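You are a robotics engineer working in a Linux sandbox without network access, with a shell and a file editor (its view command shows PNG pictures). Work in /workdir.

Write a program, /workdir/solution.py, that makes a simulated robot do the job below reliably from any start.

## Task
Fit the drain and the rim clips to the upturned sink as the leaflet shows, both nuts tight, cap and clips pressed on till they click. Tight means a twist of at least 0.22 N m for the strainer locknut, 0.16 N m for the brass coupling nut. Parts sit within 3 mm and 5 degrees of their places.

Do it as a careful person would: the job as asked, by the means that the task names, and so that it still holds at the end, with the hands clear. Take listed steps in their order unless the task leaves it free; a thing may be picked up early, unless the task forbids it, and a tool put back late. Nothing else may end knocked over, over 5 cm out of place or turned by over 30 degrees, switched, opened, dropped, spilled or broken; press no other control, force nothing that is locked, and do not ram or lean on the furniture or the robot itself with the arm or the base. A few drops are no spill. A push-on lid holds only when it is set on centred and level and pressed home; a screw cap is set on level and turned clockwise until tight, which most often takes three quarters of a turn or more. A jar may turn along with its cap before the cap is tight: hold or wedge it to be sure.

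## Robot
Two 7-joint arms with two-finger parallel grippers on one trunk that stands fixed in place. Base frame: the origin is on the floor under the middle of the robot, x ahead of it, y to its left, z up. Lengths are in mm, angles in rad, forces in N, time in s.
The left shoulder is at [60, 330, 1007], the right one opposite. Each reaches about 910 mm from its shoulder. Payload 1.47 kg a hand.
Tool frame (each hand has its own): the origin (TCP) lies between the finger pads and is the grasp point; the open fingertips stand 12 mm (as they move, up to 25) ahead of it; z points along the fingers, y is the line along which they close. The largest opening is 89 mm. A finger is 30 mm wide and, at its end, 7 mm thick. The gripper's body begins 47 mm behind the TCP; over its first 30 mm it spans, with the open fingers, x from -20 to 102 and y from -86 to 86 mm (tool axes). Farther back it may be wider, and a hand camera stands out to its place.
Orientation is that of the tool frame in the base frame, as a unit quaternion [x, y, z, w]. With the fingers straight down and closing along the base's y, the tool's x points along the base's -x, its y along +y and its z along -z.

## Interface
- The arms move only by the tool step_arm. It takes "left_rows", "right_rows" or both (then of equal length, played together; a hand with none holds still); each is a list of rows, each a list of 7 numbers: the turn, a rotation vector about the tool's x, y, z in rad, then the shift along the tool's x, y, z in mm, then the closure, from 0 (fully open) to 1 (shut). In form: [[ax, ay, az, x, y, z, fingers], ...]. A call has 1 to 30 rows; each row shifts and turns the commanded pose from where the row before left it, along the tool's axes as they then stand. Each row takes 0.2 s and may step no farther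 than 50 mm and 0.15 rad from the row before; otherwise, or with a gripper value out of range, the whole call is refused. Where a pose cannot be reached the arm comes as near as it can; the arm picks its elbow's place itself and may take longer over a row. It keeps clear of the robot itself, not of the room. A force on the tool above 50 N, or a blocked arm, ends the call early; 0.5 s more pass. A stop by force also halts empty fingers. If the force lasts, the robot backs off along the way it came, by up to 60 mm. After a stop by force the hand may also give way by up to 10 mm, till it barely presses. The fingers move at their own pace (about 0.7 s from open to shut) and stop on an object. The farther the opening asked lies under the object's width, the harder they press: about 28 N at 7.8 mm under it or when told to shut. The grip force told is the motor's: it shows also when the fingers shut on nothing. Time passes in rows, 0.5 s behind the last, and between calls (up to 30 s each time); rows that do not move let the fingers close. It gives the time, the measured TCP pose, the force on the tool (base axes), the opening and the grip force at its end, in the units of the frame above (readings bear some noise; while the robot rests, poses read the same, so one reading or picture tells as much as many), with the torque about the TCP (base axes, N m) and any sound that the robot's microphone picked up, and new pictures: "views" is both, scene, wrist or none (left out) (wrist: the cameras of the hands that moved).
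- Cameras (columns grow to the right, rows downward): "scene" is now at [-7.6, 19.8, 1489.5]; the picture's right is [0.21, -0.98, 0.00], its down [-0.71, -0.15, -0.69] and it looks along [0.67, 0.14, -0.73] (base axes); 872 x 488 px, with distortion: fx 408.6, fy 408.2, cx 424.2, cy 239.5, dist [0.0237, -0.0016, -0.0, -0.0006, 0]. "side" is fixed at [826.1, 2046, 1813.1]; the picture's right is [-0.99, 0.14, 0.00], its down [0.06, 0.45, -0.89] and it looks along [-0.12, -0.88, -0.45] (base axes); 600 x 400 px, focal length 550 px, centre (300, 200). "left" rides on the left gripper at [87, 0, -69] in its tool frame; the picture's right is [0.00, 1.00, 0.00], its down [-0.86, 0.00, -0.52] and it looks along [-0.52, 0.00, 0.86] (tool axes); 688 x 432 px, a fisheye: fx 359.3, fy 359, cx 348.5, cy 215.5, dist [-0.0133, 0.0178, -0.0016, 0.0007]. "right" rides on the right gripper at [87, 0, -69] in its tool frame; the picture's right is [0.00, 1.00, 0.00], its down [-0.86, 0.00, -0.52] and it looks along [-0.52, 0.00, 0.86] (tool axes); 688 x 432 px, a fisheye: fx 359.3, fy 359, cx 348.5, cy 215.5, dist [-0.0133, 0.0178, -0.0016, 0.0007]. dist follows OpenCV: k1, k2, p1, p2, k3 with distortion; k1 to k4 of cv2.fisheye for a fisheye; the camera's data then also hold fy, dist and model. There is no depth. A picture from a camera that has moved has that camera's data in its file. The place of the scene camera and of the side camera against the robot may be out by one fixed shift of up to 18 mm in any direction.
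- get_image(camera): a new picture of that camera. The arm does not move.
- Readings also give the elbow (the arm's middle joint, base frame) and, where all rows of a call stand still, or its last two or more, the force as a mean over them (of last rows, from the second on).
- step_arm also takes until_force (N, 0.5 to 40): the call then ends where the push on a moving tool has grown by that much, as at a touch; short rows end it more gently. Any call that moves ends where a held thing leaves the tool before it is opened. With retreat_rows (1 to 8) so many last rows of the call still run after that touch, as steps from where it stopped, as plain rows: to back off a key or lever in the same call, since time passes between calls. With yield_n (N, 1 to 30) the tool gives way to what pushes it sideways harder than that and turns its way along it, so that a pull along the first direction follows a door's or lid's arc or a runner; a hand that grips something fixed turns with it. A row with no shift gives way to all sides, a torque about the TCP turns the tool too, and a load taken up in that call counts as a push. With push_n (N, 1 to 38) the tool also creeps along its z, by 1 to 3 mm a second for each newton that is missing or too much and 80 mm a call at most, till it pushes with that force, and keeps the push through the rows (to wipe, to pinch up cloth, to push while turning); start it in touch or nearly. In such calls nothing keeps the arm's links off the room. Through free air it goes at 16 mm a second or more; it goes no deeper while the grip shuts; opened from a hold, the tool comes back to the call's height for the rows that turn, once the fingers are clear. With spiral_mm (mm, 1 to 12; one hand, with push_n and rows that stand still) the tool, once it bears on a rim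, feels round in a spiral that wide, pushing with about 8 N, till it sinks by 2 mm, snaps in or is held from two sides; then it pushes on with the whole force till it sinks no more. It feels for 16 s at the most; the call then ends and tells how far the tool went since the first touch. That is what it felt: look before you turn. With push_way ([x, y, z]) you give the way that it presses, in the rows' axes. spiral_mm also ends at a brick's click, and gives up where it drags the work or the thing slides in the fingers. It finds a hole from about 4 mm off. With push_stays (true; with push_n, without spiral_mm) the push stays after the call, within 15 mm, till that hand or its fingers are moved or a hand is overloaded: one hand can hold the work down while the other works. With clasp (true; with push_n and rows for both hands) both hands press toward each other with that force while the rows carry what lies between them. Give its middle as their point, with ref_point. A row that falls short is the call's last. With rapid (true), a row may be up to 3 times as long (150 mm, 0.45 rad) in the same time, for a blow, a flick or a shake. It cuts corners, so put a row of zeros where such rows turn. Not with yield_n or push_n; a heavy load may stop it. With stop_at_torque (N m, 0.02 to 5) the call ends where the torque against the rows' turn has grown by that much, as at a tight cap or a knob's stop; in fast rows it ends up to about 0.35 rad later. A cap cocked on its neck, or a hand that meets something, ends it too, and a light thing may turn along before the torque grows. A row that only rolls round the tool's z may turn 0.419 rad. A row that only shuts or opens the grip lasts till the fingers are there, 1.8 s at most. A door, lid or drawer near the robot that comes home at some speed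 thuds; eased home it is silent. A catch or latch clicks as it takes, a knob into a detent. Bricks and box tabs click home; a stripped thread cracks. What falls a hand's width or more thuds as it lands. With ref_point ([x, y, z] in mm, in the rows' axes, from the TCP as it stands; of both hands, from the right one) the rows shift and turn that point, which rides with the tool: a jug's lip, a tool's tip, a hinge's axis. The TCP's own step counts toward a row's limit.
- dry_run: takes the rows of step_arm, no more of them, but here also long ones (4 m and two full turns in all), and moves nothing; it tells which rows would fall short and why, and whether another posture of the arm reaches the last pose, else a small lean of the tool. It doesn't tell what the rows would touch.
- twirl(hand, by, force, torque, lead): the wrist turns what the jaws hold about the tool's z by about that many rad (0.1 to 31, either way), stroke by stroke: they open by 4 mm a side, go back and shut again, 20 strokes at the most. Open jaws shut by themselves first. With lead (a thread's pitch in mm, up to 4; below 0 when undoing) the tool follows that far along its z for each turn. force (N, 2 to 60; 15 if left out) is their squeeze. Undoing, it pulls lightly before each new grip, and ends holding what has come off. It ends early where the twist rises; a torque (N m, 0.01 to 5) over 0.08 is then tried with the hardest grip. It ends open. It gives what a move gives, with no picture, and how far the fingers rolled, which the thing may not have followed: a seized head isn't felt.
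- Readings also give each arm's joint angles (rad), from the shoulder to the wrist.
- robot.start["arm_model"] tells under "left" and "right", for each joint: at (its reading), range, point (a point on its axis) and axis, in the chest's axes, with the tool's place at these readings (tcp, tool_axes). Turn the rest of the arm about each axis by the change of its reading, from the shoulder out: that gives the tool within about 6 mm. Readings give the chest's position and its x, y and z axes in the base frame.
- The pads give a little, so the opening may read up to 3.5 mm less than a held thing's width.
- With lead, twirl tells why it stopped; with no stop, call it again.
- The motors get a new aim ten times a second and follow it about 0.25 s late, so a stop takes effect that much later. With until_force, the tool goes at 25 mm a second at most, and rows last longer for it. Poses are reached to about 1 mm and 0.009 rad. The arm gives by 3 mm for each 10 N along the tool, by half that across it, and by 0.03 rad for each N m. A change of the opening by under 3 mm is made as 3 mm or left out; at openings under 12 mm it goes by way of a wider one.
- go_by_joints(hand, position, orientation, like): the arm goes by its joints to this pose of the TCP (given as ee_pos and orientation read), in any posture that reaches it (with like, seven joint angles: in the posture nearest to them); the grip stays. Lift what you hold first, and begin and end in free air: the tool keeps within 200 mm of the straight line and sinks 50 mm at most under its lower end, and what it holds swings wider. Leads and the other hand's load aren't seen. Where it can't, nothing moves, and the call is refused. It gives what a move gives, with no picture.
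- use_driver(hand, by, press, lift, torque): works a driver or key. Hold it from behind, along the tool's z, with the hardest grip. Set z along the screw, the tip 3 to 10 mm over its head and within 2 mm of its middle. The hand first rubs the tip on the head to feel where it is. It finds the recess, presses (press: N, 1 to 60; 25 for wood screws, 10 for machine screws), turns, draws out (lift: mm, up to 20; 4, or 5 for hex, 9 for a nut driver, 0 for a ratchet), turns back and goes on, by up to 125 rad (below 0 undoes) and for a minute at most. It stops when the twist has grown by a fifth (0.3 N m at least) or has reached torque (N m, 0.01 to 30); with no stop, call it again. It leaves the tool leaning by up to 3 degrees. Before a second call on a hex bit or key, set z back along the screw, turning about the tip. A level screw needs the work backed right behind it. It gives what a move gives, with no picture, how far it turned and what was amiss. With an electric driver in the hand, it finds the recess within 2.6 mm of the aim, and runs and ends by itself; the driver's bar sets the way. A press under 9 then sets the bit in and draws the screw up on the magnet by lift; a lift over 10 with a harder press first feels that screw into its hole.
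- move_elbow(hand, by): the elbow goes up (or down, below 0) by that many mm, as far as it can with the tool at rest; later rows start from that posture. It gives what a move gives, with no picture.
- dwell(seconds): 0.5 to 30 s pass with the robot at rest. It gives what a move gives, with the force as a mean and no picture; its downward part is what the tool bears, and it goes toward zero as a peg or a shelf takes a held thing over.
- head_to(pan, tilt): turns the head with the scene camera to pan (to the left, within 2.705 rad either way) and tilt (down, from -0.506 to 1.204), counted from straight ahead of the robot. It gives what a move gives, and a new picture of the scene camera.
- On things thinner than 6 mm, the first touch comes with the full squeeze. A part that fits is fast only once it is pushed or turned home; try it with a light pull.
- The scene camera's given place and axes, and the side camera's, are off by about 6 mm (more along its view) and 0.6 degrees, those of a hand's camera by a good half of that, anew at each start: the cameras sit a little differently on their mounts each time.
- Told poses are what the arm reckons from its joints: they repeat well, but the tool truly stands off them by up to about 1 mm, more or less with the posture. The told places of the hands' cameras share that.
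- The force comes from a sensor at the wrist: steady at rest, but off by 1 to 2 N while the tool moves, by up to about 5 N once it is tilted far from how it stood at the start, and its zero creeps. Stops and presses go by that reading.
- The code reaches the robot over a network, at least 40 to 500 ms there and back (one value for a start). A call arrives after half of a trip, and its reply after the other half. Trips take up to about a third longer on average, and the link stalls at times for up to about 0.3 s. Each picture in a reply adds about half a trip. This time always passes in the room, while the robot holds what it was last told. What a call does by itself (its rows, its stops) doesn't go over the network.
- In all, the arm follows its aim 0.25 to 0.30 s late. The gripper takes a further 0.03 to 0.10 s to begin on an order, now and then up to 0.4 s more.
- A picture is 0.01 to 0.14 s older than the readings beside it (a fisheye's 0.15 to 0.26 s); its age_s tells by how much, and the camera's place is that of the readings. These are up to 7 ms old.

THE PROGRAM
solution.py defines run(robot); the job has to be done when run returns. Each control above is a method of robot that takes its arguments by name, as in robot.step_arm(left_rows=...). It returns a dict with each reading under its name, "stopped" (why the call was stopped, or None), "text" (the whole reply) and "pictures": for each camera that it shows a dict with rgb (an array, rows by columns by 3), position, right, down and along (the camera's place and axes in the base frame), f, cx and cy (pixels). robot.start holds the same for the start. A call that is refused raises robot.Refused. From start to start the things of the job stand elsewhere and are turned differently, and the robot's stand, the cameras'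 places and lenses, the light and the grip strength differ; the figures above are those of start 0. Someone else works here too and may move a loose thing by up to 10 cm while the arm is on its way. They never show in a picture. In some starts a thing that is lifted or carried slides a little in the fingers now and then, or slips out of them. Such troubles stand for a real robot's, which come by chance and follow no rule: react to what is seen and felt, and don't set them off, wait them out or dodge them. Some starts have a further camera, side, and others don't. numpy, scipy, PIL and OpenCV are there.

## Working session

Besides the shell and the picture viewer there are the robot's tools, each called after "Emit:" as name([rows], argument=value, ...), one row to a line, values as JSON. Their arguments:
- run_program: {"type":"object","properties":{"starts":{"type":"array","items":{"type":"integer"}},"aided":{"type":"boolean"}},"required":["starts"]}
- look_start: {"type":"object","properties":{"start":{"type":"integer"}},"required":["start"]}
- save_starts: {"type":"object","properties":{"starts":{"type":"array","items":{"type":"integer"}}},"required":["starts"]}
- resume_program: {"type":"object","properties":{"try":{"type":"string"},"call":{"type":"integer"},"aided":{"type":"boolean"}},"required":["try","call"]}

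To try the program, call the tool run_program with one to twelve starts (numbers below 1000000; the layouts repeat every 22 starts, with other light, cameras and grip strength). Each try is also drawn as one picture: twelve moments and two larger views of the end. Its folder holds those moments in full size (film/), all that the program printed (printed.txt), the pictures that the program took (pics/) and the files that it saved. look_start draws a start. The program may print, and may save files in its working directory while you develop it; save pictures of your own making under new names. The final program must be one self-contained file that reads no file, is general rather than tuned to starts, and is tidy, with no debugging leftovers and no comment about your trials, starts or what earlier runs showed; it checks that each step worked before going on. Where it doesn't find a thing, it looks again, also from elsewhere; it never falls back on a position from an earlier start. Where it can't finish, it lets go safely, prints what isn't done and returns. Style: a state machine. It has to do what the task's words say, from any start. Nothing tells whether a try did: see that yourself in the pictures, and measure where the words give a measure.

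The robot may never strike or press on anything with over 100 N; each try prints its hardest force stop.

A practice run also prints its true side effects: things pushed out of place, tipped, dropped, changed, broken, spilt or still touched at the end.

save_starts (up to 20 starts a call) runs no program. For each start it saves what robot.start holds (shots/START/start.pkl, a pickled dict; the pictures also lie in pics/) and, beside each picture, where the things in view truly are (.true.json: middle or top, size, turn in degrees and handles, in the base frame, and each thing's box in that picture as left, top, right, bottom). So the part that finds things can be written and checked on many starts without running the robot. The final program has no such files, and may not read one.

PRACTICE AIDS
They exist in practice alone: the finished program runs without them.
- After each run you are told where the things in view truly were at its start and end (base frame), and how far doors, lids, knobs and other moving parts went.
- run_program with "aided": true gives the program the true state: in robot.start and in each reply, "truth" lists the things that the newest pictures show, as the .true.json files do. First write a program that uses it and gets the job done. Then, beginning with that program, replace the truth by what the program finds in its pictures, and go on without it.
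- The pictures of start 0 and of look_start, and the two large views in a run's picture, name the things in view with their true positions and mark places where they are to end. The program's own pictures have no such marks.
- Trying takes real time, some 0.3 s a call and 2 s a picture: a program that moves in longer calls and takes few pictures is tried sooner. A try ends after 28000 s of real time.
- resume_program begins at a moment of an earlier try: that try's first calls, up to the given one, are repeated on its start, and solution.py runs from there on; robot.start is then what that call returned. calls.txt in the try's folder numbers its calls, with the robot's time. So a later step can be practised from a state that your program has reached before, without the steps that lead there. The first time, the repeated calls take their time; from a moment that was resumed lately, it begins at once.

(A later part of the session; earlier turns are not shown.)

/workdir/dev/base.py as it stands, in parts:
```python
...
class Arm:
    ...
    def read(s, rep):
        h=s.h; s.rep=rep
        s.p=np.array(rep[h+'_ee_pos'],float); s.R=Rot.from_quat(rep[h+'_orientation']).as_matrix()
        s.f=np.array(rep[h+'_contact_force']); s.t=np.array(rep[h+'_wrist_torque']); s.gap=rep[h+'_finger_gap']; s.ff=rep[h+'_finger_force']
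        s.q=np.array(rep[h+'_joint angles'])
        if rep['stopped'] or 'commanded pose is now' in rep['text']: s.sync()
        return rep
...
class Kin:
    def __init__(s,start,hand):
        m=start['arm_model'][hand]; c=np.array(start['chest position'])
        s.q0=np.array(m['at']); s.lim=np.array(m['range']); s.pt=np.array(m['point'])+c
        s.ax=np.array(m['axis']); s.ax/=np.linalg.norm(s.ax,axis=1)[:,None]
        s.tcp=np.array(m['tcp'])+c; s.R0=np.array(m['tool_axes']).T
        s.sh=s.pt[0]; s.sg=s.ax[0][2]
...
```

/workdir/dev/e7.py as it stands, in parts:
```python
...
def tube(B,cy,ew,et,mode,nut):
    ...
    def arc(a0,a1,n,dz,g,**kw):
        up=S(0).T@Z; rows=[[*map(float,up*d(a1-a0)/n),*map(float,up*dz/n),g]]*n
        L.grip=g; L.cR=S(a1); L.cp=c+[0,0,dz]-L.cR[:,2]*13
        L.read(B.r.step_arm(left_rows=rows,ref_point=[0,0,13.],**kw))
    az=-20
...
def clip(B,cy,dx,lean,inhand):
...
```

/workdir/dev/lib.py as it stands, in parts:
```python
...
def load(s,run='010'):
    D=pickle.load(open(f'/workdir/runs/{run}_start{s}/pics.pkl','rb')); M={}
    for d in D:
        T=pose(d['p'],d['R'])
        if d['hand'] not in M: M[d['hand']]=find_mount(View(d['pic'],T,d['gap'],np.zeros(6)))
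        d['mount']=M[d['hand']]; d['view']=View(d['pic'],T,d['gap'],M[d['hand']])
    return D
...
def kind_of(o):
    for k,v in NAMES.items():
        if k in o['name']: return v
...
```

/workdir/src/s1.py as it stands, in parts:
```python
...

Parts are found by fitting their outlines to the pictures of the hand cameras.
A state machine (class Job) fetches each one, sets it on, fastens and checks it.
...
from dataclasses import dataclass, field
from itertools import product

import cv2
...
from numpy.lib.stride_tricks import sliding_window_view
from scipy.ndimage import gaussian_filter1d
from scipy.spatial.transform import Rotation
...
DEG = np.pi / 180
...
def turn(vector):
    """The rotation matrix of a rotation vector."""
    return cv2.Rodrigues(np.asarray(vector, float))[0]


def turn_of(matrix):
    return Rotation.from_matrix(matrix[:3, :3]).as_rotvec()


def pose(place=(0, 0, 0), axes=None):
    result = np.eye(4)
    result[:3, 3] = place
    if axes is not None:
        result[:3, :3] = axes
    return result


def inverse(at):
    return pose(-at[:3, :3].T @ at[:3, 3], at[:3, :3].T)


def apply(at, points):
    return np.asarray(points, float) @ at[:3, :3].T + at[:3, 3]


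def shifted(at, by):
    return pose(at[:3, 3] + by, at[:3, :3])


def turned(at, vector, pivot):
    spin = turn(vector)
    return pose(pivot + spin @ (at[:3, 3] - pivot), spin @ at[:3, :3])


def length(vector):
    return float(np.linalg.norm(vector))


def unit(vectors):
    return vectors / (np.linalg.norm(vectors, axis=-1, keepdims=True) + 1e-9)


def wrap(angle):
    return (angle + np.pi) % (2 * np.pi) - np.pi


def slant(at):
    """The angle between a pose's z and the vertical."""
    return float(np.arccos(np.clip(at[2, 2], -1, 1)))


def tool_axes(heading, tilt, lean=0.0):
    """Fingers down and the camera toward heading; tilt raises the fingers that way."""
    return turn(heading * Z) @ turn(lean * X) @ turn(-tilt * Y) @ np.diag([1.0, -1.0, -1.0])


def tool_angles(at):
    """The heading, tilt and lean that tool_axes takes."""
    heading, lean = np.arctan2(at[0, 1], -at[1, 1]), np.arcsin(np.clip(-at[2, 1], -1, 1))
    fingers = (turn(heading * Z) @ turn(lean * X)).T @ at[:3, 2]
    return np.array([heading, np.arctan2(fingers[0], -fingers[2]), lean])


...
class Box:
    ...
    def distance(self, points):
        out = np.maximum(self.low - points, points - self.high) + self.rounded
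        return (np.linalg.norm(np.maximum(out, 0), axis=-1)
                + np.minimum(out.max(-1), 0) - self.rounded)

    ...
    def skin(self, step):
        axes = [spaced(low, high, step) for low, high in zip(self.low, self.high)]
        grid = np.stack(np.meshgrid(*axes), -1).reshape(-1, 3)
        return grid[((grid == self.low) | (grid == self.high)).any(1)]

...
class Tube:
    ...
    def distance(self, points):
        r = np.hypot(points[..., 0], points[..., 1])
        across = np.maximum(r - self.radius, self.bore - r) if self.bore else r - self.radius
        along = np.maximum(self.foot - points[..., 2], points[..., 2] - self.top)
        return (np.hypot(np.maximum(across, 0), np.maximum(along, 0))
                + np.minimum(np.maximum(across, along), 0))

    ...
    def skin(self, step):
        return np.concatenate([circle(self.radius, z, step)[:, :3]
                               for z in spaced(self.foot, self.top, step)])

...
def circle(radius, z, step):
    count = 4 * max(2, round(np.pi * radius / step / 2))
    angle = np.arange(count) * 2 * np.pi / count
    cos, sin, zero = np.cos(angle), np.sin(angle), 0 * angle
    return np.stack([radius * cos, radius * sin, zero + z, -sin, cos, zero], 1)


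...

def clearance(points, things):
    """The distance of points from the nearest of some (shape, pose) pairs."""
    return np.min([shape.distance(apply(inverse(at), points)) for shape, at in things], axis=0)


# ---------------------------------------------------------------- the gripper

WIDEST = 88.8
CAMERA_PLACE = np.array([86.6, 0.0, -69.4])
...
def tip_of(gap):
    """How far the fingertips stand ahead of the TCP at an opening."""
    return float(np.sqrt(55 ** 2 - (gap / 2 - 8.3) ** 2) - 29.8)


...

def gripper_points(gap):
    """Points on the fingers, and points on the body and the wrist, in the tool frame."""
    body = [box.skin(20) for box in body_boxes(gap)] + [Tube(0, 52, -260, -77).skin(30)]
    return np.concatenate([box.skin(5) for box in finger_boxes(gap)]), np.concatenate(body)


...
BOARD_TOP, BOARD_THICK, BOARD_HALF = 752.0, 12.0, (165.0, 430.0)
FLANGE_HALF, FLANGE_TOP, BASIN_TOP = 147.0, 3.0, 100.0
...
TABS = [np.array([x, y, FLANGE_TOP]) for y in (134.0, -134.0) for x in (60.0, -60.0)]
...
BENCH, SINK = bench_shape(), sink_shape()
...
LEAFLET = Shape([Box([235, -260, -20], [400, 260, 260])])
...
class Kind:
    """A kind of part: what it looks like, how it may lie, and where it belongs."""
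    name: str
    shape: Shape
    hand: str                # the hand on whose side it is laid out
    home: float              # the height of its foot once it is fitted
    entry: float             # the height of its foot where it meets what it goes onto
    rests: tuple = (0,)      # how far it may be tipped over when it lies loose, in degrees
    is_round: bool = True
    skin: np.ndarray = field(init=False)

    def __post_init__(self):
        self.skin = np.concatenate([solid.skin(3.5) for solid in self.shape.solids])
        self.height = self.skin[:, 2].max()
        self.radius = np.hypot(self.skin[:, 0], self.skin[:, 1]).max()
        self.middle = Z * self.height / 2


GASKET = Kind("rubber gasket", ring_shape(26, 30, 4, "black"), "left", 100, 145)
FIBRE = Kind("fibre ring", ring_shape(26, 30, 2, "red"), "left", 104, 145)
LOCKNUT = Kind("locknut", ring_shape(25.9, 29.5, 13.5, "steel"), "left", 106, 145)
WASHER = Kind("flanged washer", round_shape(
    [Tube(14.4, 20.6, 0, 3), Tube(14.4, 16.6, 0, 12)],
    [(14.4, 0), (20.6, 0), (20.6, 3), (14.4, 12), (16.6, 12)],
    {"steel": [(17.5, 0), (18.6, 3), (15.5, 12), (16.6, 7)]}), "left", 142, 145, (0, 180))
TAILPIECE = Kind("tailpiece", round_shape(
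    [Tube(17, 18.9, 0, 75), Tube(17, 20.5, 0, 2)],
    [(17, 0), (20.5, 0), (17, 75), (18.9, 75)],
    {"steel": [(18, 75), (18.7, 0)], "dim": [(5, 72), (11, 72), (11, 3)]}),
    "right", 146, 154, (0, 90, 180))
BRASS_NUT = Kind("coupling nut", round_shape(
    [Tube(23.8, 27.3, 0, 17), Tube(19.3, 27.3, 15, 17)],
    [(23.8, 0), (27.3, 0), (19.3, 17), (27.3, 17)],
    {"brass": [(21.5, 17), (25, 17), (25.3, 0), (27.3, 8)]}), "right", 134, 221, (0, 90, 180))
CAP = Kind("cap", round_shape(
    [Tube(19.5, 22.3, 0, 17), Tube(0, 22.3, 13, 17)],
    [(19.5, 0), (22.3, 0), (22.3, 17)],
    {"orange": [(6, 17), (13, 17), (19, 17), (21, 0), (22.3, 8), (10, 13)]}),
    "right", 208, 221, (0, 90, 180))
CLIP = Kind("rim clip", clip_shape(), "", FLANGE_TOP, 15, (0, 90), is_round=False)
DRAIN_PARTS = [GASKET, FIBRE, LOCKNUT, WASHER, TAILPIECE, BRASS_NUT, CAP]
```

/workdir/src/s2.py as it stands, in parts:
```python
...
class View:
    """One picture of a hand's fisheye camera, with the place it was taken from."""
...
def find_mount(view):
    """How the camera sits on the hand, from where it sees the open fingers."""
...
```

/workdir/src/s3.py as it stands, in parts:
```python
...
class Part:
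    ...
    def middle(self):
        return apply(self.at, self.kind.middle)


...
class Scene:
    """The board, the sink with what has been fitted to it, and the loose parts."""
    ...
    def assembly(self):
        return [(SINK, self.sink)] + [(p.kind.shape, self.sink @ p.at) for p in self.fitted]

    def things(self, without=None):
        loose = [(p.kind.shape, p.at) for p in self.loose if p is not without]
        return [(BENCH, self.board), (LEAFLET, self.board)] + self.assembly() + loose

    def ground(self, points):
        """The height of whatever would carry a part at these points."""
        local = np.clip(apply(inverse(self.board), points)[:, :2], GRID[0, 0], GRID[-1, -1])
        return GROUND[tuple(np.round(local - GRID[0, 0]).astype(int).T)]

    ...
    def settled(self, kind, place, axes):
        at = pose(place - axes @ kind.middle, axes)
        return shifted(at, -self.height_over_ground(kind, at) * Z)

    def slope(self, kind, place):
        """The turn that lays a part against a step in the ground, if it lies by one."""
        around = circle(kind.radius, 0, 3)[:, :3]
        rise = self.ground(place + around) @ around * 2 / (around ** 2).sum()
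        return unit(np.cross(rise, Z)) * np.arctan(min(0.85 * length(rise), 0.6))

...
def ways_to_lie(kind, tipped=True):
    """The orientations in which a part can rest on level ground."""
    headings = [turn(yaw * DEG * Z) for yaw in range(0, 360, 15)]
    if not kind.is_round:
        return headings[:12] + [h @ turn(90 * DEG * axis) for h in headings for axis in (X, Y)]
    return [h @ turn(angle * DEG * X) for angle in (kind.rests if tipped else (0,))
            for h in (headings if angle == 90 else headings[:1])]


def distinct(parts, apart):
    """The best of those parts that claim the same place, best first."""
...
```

```bash
cd /workdir/src; cat > s4.py <<'E'


# ---------------------------------------------------------------- the arms

class Trouble(Exception):
    """A step did not go as planned."""


class Dropped(Trouble):
    """The held part has left the fingers."""


class Arm:
    """One arm: where it was told to be (aim), where it is (at), and what it holds."""

    def __init__(self, robot, hand):
        self.robot, self.hand = robot, hand
        self.side = 1 if hand == "left" else -1
        self.shoulder = np.add(robot.start["chest position"], [60, 330 * self.side, 0])
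        self.closure, self.mount, self.clicks, self.parked = 0.0, None, 0, False
        self.held = None    # the part in the fingers, with its pose in the tool frame
        self.width = 0.0    # and its width between the pads
        self.read(robot.start, restart=True)

    def read(self, reply, restart=False):
        def reading(name):
            return np.array(reply[f"{self.hand}_{name}"], float)
        self.reply, self.stopped = reply, reply.get("stopped")
        self.at = pose(reading("ee_pos"), Rotation.from_quat(reading("orientation")).as_matrix())
        self.force, self.joints = reading("contact_force"), reading("joint angles")
        self.gap = float(reading("finger_gap"))
        self.clicks += any(sound in row for row in reply["text"].splitlines()
                           if row.startswith("heard") for sound in ("snap", "click"))
        if restart or self.stopped or "commanded pose is now" in reply["text"]:
            self.aim = self.at
        if self.held and (self.gap < self.width - 5 or "left the tool" in (self.stopped or "")):
            self.held = None
            raise Dropped("it slipped out of the fingers")

    def follow(self, path, about=(0, 0, 0), **options):
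        """Steps through tool poses, one a row. Tells whether it got to the end."""
        self.parked = False
        for first in range(0, len(path), 30):
            rows = []
            for goal in path[first:first + 30]:
                step = inverse(self.aim) @ goal
                rows.append([*turn_of(step).tolist(), *(apply(step, about) - about).tolist(), self.closure])
                self.aim = goal
            if any(about):
                options["ref_point"] = [float(value) for value in about]
            self.read(self.robot.step_arm(**{self.hand + "_rows": rows}, **options))
            if self.stopped:
                return False
        return True

    def move(self, goal, pace=20, **options):
        """Goes straight to a pose, by pace mm a row."""
        way, spin = goal[:3, 3] - self.aim[:3, 3], turn_of(goal @ inverse(self.aim))
        count = int(max(length(way) / pace, length(spin) / 0.13)) + 1
        return self.follow([pose(self.aim[:3, 3] + way * share, turn(spin * share) @ self.aim[:3, :3])
                            for share in np.arange(1, count + 1) / count], **options)

    def shift(self, way, pace=20, **options):
        return self.move(shifted(self.aim, way), pace, **options)

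    def bring(self, point, place):
        """Corrects the aim until a point of the tool frame stands at a place."""
        for _ in range(2):
            miss = place - apply(self.at, point)
            if length(miss) > 8:
                raise Trouble("the arm fell short")
            if length(miss[:2]) < 0.35 and abs(miss[2]) < 0.8:
                break
            self.shift(miss)

    def wait(self, rows=1, **options):
        return self.follow([self.aim] * rows, **options)

    def open_to(self, gap):
        self.closure = float(np.clip(1 - gap / WIDEST, 0, 1))

    def let_go(self, gap):
        self.held = None
        self.open_to(gap)
        self.wait()

    def look(self):
        self.wait(views="wrist")
        picture = self.reply["pictures"][self.hand]
        if self.mount is None:
            self.mount = find_mount(View(picture, self.at, self.gap, np.zeros(6)))
        return View(picture, self.at, self.gap, self.mount)

    def press(self, force, depth, clicks=None):
        """Pushes straight down, steering against the arm's sideways give.

        Ends at the force, at the depth, or at a click. Returns the way that the aim took.
        """
        start, idle, first = self.at, self.force, self.aim[:3, 3]
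        for _ in range(9):
            push = self.force - idle
            if push[2] > force - 1.5 or start[2, 3] - self.at[2, 3] > depth or self.clicks != clicks:
                break
            steer = 0.8 * (start - self.at)[:2, 3] + 0.3 * push[:2]
            way = np.append(np.clip(steer, -3, 3), -np.clip(force - push[2], 2, 4.5))
            level = turn(0.7 * turn_of(start @ inverse(self.at)))
            if not self.move(pose(self.aim[:3, 3] + way, level @ self.aim[:3, :3])):
                break
            went = self.aim[:3, 3] - first
        else:
            went = self.aim[:3, 3] - first
        return went

    def push(self, force, way):
        """Lets the tool creep along a way until it pushes with a force."""
        self.wait(8, push_n=force, push_way=(unit(way) @ self.aim[:3, :3]).tolist())
        self.aim = self.at

    def wrist(self, tool):
        return tool[:3, 3] - 247 * tool[:3, 2] - self.shoulder

    def slack(self, tool):
        """How much farther out the arm could reach."""
        wrist = self.wrist(tool)
        along = wrist @ tool[:3, 2]
        return 648.9 - np.hypot(np.sqrt(wrist @ wrist - along ** 2) - 76, along)

    def bearing(self, place):
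        return np.arctan2(*(place - self.shoulder)[1::-1])

    def twist(self, tool):
        """The tool's heading, counted from the one that leaves the wrist untwisted."""
        return wrap(tool_angles(tool)[0] - self.bearing(tool[:3, 3]))

    def is_wound_up(self):
        return abs(self.joints[2]) > 1.3 or abs(self.joints[4]) > 2.0

    def swing_to(self, goal):
        """Goes to a pose in free air by the joints, ending in an easy posture."""
        like = [-self.side * float(self.bearing(goal[:3, 3])), 0.3, 0, 1.6, 0, 0.7, 0]
        try:
            self.read(self.robot.go_by_joints(
                hand=self.hand, position=goal[:3, 3].tolist(), like=like,
                orientation=Rotation.from_matrix(goal[:3, :3]).as_quat().tolist()))
            self.aim = goal
        except self.robot.Refused:
            self.move(goal, 40)


def outlook(target, heading, tilt, distance):
    """The tool pose that shows a target just clear of the fingertips."""
    axes = tool_axes(heading, tilt)
    sight = axes @ [-np.sin(24 * DEG), 0, np.cos(24 * DEG)]
    return pose(target - distance * sight - axes @ CAMERA_PLACE, axes)


# ---------------------------------------------------------------- planning

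class Relief:
    """Height maps of what the gripper has to keep off, all of which stands on the bench."""
    CORNER = np.array([-330, -800])
    CELLS = (700, 1600)

    def __init__(self, scene, without=None):
        self.back = inverse(scene.board)
        fixed, loose = np.full((2, *self.CELLS), BOARD_TOP - BOARD_THICK, np.float32)
        for shape, at in [(BENCH, scene.board), (LEAFLET, scene.board)] + scene.assembly():
            for solid in shape.solids:
                self.draw(fixed, apply(at, solid.skin(9)))
        for part in scene.loose:
            if part is not without:
                self.draw(loose, apply(part.at, part.kind.skin))
        self.close = np.maximum(self.widened(fixed, 1), self.widened(loose, 3))
        if without:
            self.draw(loose, apply(without.at, without.kind.skin))
        self.wide = self.widened(np.maximum(fixed, loose), 10) + 4

    def cells(self, points):
        cells = np.round(apply(self.back, points)[:, :2] - self.CORNER).astype(np.int32)
        return np.clip(cells, 0, np.subtract(self.CELLS, 1)).astype(np.int32)

    def draw(self, heights, points):
        mask = np.zeros(self.CELLS, np.uint8)
        cv2.fillConvexPoly(mask, cv2.convexHull(self.cells(points)[:, ::-1].copy()), 1)
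        np.maximum(heights, points[:, 2].max(), out=heights, where=mask > 0)

    @staticmethod
    def widened(heights, by):
        return cv2.dilate(heights, cv2.getStructuringElement(cv2.MORPH_ELLIPSE, (2 * by + 1,) * 2))

    def sunk(self, heights, points):
        return float((heights[tuple(self.cells(points).T)] - points[:, 2]).max())

    def lift(self, tool, *gaps):
        """How far the gripper, at these openings, has to be raised to touch nothing."""
        return max(self.sunk(heights, apply(tool, points)) for gap in gaps
                   for heights, points in zip((self.close, self.wide), gripper_points(round(gap))))

    def route(self, arm, goal):
        """Tool poses that lead from the arm's aim, over everything, to a goal."""
        points = [*gripper_points(round(arm.gap)), *gripper_points(round(WIDEST * (1 - arm.closure)))]
        points = np.concatenate(points + ([apply(arm.held.at, arm.held.kind.skin)] if arm.held else []))
        ends = np.array([[*at[:3, 3], arm.bearing(at[:3, 3]) + arm.twist(at), *tool_angles(at)[1:]]
                         for at in (arm.aim, goal)])
        scale = np.array([1, 1, 1, 200, 200, 200]) / (26 if arm.held else 40)
        stations = np.linspace(*ends, int(length((ends[1] - ends[0]) * scale) * 4) + 3)

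        def tool(station):
            return pose(station[:3], tool_axes(*station[3:]))
        for _ in range(2):
            safe = np.array([s[2] + self.sunk(self.wide, apply(tool(s), points)) + 6 for s in stations])
            safe = maximum_filter1d(safe, 5)
            safe = np.minimum(np.maximum.accumulate(safe), np.maximum.accumulate(safe[::-1])[::-1])
            stations[:, 2] = np.maximum(stations[:, 2], safe)
            for station in stations:
                station[:3] += unit(arm.wrist(tool(station)) * [1, 1, 0]) * min(arm.slack(tool(station)) - 3, 0)
        stations = np.vstack([ends[0], stations, ends[1]])
        steps = np.diff(stations, axis=0) * scale * [1, 1, 1.4, 1, 1, 1]
        rows = np.maximum(np.linalg.norm(steps[:, :3], axis=1),
                          np.abs(np.diff(stations[:, 3:], axis=0)).sum(1) / 0.14)
        rows = np.append(0, np.cumsum(rows + 1e-6))
        marks = np.linspace(0, rows[-1], int(rows[-1]) + 2)[1:]
        return [tool(s) for s in np.transpose([np.interp(marks, rows, column) for column in stations.T])]


@dataclass
class Grip:
    """A way to hold a part: the tool's pose in the part's frame."""
    tool: np.ndarray
    width: float
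    cost: float = 0.0
    spare: float = 0.0    # how much higher it may be taken where the ground is in the way


def grip(spin, tilt, back, height, width, aside=0.0, **options):
    place = turn(spin * DEG * Z) @ [-back, aside, height]
    return Grip(pose(place, tool_axes(spin * DEG, tilt * DEG)), width, **options)


def fitting_grips(kind):
    """The grips in which a part can be put in its place."""
    if kind is CLIP:
        return [grip(spin, 60, 23.1, 29, 28, spare=2) for spin in (90, 270)]
    ways = {
        GASKET: [dict(tilt=0, back=0, height=25.6, width=8.5, aside=s * 25.7, spare=1.5) for s in (1, -1)],
        FIBRE: [dict(tilt=0, back=0, height=tip_of(60) - 2.5, width=60, spare=3.2)],
        LOCKNUT: [dict(tilt=0, back=0, height=tip_of(59) + 2, width=59, spare=5)],
        WASHER: [dict(tilt=0, back=0, height=tip_of(33) + 4.5, width=33, spare=3)],
        TAILPIECE: [dict(tilt=60, back=11.3, height=59.5, width=38, spare=6),
                    dict(tilt=45, back=9, height=66, width=38, spare=6, cost=2)],
        BRASS_NUT: [dict(tilt=60, back=9, height=25.5, width=54.5, spare=3)],
        CAP: [dict(tilt=60, back=10, height=26, width=44.6, spare=3),
              dict(tilt=45, back=3, height=28.6, width=44.6, spare=3, cost=2)]}
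    return [grip(spin, **way) for way in ways[kind] for spin in range(0, 360, 15)]


def carrying_grips(kind):
    """All grips that will do to move a part or to turn it over."""
    height, widths = (13, {0: 28 / 2, 90: 28}) if kind is CLIP else (kind.height / 2, {})
    grips = []
    for spin, tilt in product(range(0, 360, 15 if kind.is_round else 90), range(-180, 180, 15)):
        width = widths.get(spin % 180, 2 * kind.radius)
        back = tip_of(width) - 10
        grips.append(grip(spin, tilt, back * np.sin(tilt * DEG), height + back * np.cos(tilt * DEG),
                          width, spare=8))
    return grips


def strain(arm, tool):
    """How awkward a tool pose is for an arm: infinite if it is out of reach."""
    slack, twist = min(arm.slack(tool), arm.slack(shifted(tool, 30 * Z)) + 5), abs(arm.twist(tool))
    if slack < 5 or twist > 165 * DEG:
        return np.inf
    return (twist / 1.5) ** 2 + (max(25 - slack, 0) / 12) ** 2


def approach_to(tool):
    """From where the fingers close in on a pose, with the place in the camera's sight."""
    return shifted(tool, 30 * Z - 30 * tool[:3, 2])


@dataclass
class Hold:
    """A grip on a part at some pose, as the room allows it."""
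    grip: Grip
    opening: float
    cost: float


def hold(arm, relief, grip, at, exact=False):
    """How a grip can be had on a part at a pose, or None. Unless exact, it may be taken higher."""
    tool, best = at @ grip.tool, None
    _, tilt, lean = tool_angles(tool)
    if abs(lean) > 35 * DEG or not -50 * DEG < tilt < 80 * DEG:
        return None
    cost = grip.cost + strain(arm, tool) + 3 * abs(lean)
    for play in (16, 10) if np.isfinite(cost) else ():
        opening = min(grip.width + (play if grip.width > 10 else 0.75 * play), WIDEST)
        rise = max(relief.lift(tool, opening, grip.width) + 0.2, 0)
        taken = shifted(tool, (0 if exact else rise) * Z)
        way = (approach_to(taken) - taken)[:3, 3]
        if rise <= (1.0 if exact else grip.spare) and all(
                relief.lift(shifted(taken, share * way), opening) < 0 for share in (0.2, 0.5, 1)):
            tight = max(relief.lift(shifted(taken, side * 3 * tool[:3, 1]), opening) for side in (1, -1)) > 2
            found = Hold(Grip(inverse(at) @ taken, grip.width), opening,
                         cost + rise / 3 + (16 - play) / 6 + 1.5 * tight)
            best = found if best is None or found.cost < best.cost else best
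    return best


def best_hold(arm, relief, grips, at):
    holds = [hold(arm, relief, grip, at) for grip in grips]
    return min(filter(None, holds), key=lambda found: found.cost, default=None)


def best_seat(arm, relief, kind, grip, place):
    """How a part in a grip is best turned to go onto its place (a pose), or None."""
    spins = range(0, 360, 15) if kind.is_round else (0, 180)
    best, least = None, np.inf
    for spin, lean in product(spins, (0, 3) if kind.is_round else (0, 3, 6, 9, 12)):
        seat = turned(place @ pose(axes=turn(spin * DEG * Z)), -lean * DEG * place[:3, 1], place[:3, 3])
        tool = shifted(seat, (kind.deep - kind.home) * Z) @ grip.tool
        cost = strain(arm, tool) + lean * (1.5 if kind.is_round else 0.4)
        if cost < least and (kind is GASKET or relief.lift(tool, grip.width) < 1.0):
            best, least = seat, cost
    return best


def free_places(scene, relief, kind, near):
    """Clear, level places on the board, those near a place first."""
    places = apply(scene.board, [(x, y, 0) for x in range(-125, 60, 20) for y in range(-390, 391, 20)])
    rings = np.concatenate([circle(share * max(kind.radius, kind.height / 2), 0, 6)[:, :3] for share in (0.5, 1)])
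    free = [p for p in places if relief.sunk(relief.wide, p + rings) < 4.5]
    free.sort(key=lambda place: length(place - near))
    return [p.middle for p in distinct([Part(kind, pose(p), -i) for i, p in enumerate(free)], 45)]


def plan_shift(scene, relief, part, carriers, fitter):
    """How to put a part where, and so, that the fitter can get a fitting grip on it.

    Returns the arm that does it, its hold and the part's new pose; or None.
    """
    kind, grips = part.kind, fitting_grips(part.kind)
    ease = apply(scene.board, [-70, 270 * fitter.side, 0])
    options = []
    for place, axes in product(free_places(scene, relief, kind, ease)[:10], ways_to_lie(kind)):
        at = scene.settled(kind, place, axes)
        then = best_hold(fitter, relief, grips, at)
        if then:
            options.append((then.cost + slant(at) * kind.is_round, at))
    options.sort(key=lambda option: option[0])
    for arm in carriers:
        holds = [hold(arm, relief, grip, part.at) for grip in carrying_grips(kind)]
        best, least = None, np.inf
        for first in sorted(filter(None, holds), key=lambda found: found.cost)[:40]:
            for cost, at in options:
                if first.cost + cost >= least:
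                    break
                for spin in range(0, 360, 30) if kind.is_round else (0,):
                    spun = at @ pose(axes=turn(spin * DEG * Z))
                    last = hold(arm, relief, first.grip, spun, exact=True)
                    if last and first.cost + cost + last.cost < least:
                        best, least = (arm, first, spun), first.cost + cost + last.cost
        if best:
            return best
    return None
E
python3 - <<'E'
s=open('/workdir/src/s1.py').read()
s=s.replace("from itertools import product\n","from functools import lru_cache\nfrom itertools import product\n").replace("import gaussian_filter1d","import gaussian_filter1d, maximum_filter1d")
s=s.replace("def gripper_points(gap):","@lru_cache(maxsize=None)\ndef gripper_points(gap):")
s=s.replace('''def clearance(points, things):
    """The distance of points from the nearest of some (shape, pose) pairs."""
    return np.min([shape.distance(apply(inverse(at), points)) for shape, at in things], axis=0)


''','')
s=s.replace('''    entry: float             # the height of its foot where it meets what it goes onto
''','''    entry: float             # the height of its foot where it meets what it goes onto
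    deep: float              # the height of its foot below which it has surely gone on
    stand_off: float         # from how far back the camera sees past it to that place
''')
s=s.replace('"left", 100, 145)','"left", 100, 145, 147, 45)').replace('"left", 104, 145)','"left", 104, 145, 126, 45)').replace('"left", 106, 145)','"left", 106, 145, 120, 45)')
s=s.replace('"left", 142, 145, (0, 180))','"left", 142, 145, 143.3, 45, (0, 180))').replace('"right", 146, 154, (0, 90, 180))','"right", 146, 154, 151.5, 95, (0, 90, 180))')
s=s.replace('"right", 134, 221, (0, 90, 180))','"right", 134, 221, 148, 65, (0, 90, 180))').replace('"right", 208, 221, (0, 90, 180))','"right", 208, 221, 213, 65, (0, 90, 180))')
s=s.replace('"", FLANGE_TOP, 15, (0, 90), is_round=False)','"", FLANGE_TOP, 15, 9, 32, is_round=False)')
open('/workdir/src/s1.py','w').write(s)
s=open('/workdir/src/s3.py').read()
a=s.index('    def things('); b=s.index('    def ground(')
s=s[:a]+s[b:]
open('/workdir/src/s3.py','w').write(s)
E
cd /workdir; cat >> dev/lib.py <<'E'
class FakeRobot:
    start=pickle.load(open('/workdir/shots/0/start.pkl','rb'))
def truth_scene(s):
    import json
    T={}
    for f in glob.glob(f'/workdir/shots/{s}/pics/*.true.json'):
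        j=json.load(open(f)); j=j['things'] if isinstance(j,dict) else j
        for o in j: T[o['name'],tuple(o['centre'])]=o
    T=list(T.values()); cy=[o for o in T if 'bar sink' in o['name']][0]['centre'][1]
    S=Scene(pose([710,cy,752]))
    for o in T:
        k=kind_of(o)
        if not k: continue
        c=np.array(o['centre'],float); ax=np.eye(3)
        if k is CLIP:
            ax=turn(Z*o['yaw']*DEG)@turn(Y*np.pi/2)@turn(Z*np.pi/2) if o['tilt']>45 else np.eye(3)
            if o['tilt']>45 and c[2]<757: ax=turn(S.slope(k,c))@ax
        S.loose.append(Part(k,S.settled(k,c,ax)))
    return S
E
cat > /tmp/t8.py <<'E'
exec(open('/workdir/dev/lib.py').read())
A={h:Arm(FakeRobot,h) for h in('left','right')}
ang=lambda T:'%d/%d/%d'%tuple(np.round(tool_angles(T)/DEG))
for s in eval(sys.argv[1]):
    S=truth_scene(s); out=[]; tabs=list(TABS); t0=time.time()
    for p in sorted(S.loose,key=lambda p:(DRAIN_PARTS+[CLIP]).index(p.kind)):
        k=p.kind; a=A[k.hand or ('left' if p.middle[1]>S.sink[1,3] else 'right')]; rel=Relief(S,p)
        h=best_hold(a,rel,fitting_grips(k),p.at); txt=k.name[:3]
        if k is CLIP: j=[i for i,t in enumerate(tabs) if t[1]*a.side>0][0]; home=pose(tabs.pop(j))
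        else: home=pose(Z*k.home)
        if not h:
            t1=time.time(); r=plan_shift(S,rel,p,[a],a)
            if not r: out.append(txt+' NOPLAN'); continue
            txt+=' SHIFT(%s->%s %s %.0fs)'%(ang(p.at@r[1].grip.tool),ang(r[2]@r[1].grip.tool),np.round(r[2][:2,3]),time.time()-t1); p.at=r[2]; rel=Relief(S,p); h=best_hold(a,rel,fitting_grips(k),p.at)
        seat=best_seat(a,rel,k,h.grip,S.sink@home)
        if s==0 or k in(CLIP,) or h.cost>1 or seat is None: out.append(txt+' %s c%.1f o%d>%s'%(ang(p.at@h.grip.tool),h.cost,h.opening-h.grip.width,'NOSEAT' if seat is None else ang(seat@h.grip.tool)))
        S.loose.remove(p); S.fitted.append(Part(k,home))
    print(s,' | '.join(out),'t%.0f'%(time.time()-t0))
E
(python3 /tmp/t8.py "range(11)" > /tmp/o1 2>&1 & python3 /tmp/t8.py "range(11,22)" > /tmp/o2 2>&1; wait); cat /tmp/o1 /tmp/o2
```

```text
0 rub 0/0/0 c0.0 o12>-30/0/0 | fib 15/0/0 c0.0 o16>-15/0/0 | loc 0/0/0 c0.0 o16>-15/0/0 | fla 15/0/0 c0.0 o16>-15/0/0 | tai 15/45/0 c2.7 o16>30/45/0 | cou 15/60/0 c0.2 o16>NOSEAT | cap 30/60/0 c0.2 o16>30/60/0 | rim SHIFT(-31/15/0->15/15/0 [565. 495.] 0s) 15/-30/0 c0.0 o16>-90/60/9 | rim 90/-30/0 c0.6 o16>-90/60/0 | rim -113/-30/0 c1.8 o16>90/60/-6 | rim NOPLAN t3
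Traceback (most recent call last):
  File "/tmp/t8.py", line 5, in <module>
    S=truth_scene(s); out=[]; tabs=list(TABS); t0=time.time()
  File "<string>", line 41, in truth_scene
IndexError: list index out of range
11 tai 15/45/0 c2.7 o16>30/45/0 | cou 15/60/0 c0.2 o16>NOSEAT | rim SHIFT(-22/0/0->15/0/0 [565. 445.] 0s) 15/-30/0 c0.0 o16>-90/60/6 | rim 137/-30/0 c2.0 o16>-90/60/0 | rim -144/-30/0 c2.8 o16>90/60/-3 | rim 90/60/0 c0.9 o16>90/60/0 t2
Traceback (most recent call last):
  File "/tmp/t8.py", line 5, in <module>
    S=truth_scene(s); out=[]; tabs=list(TABS); t0=time.time()
  File "<string>", line 41, in truth_scene
IndexError: list index out of range
```

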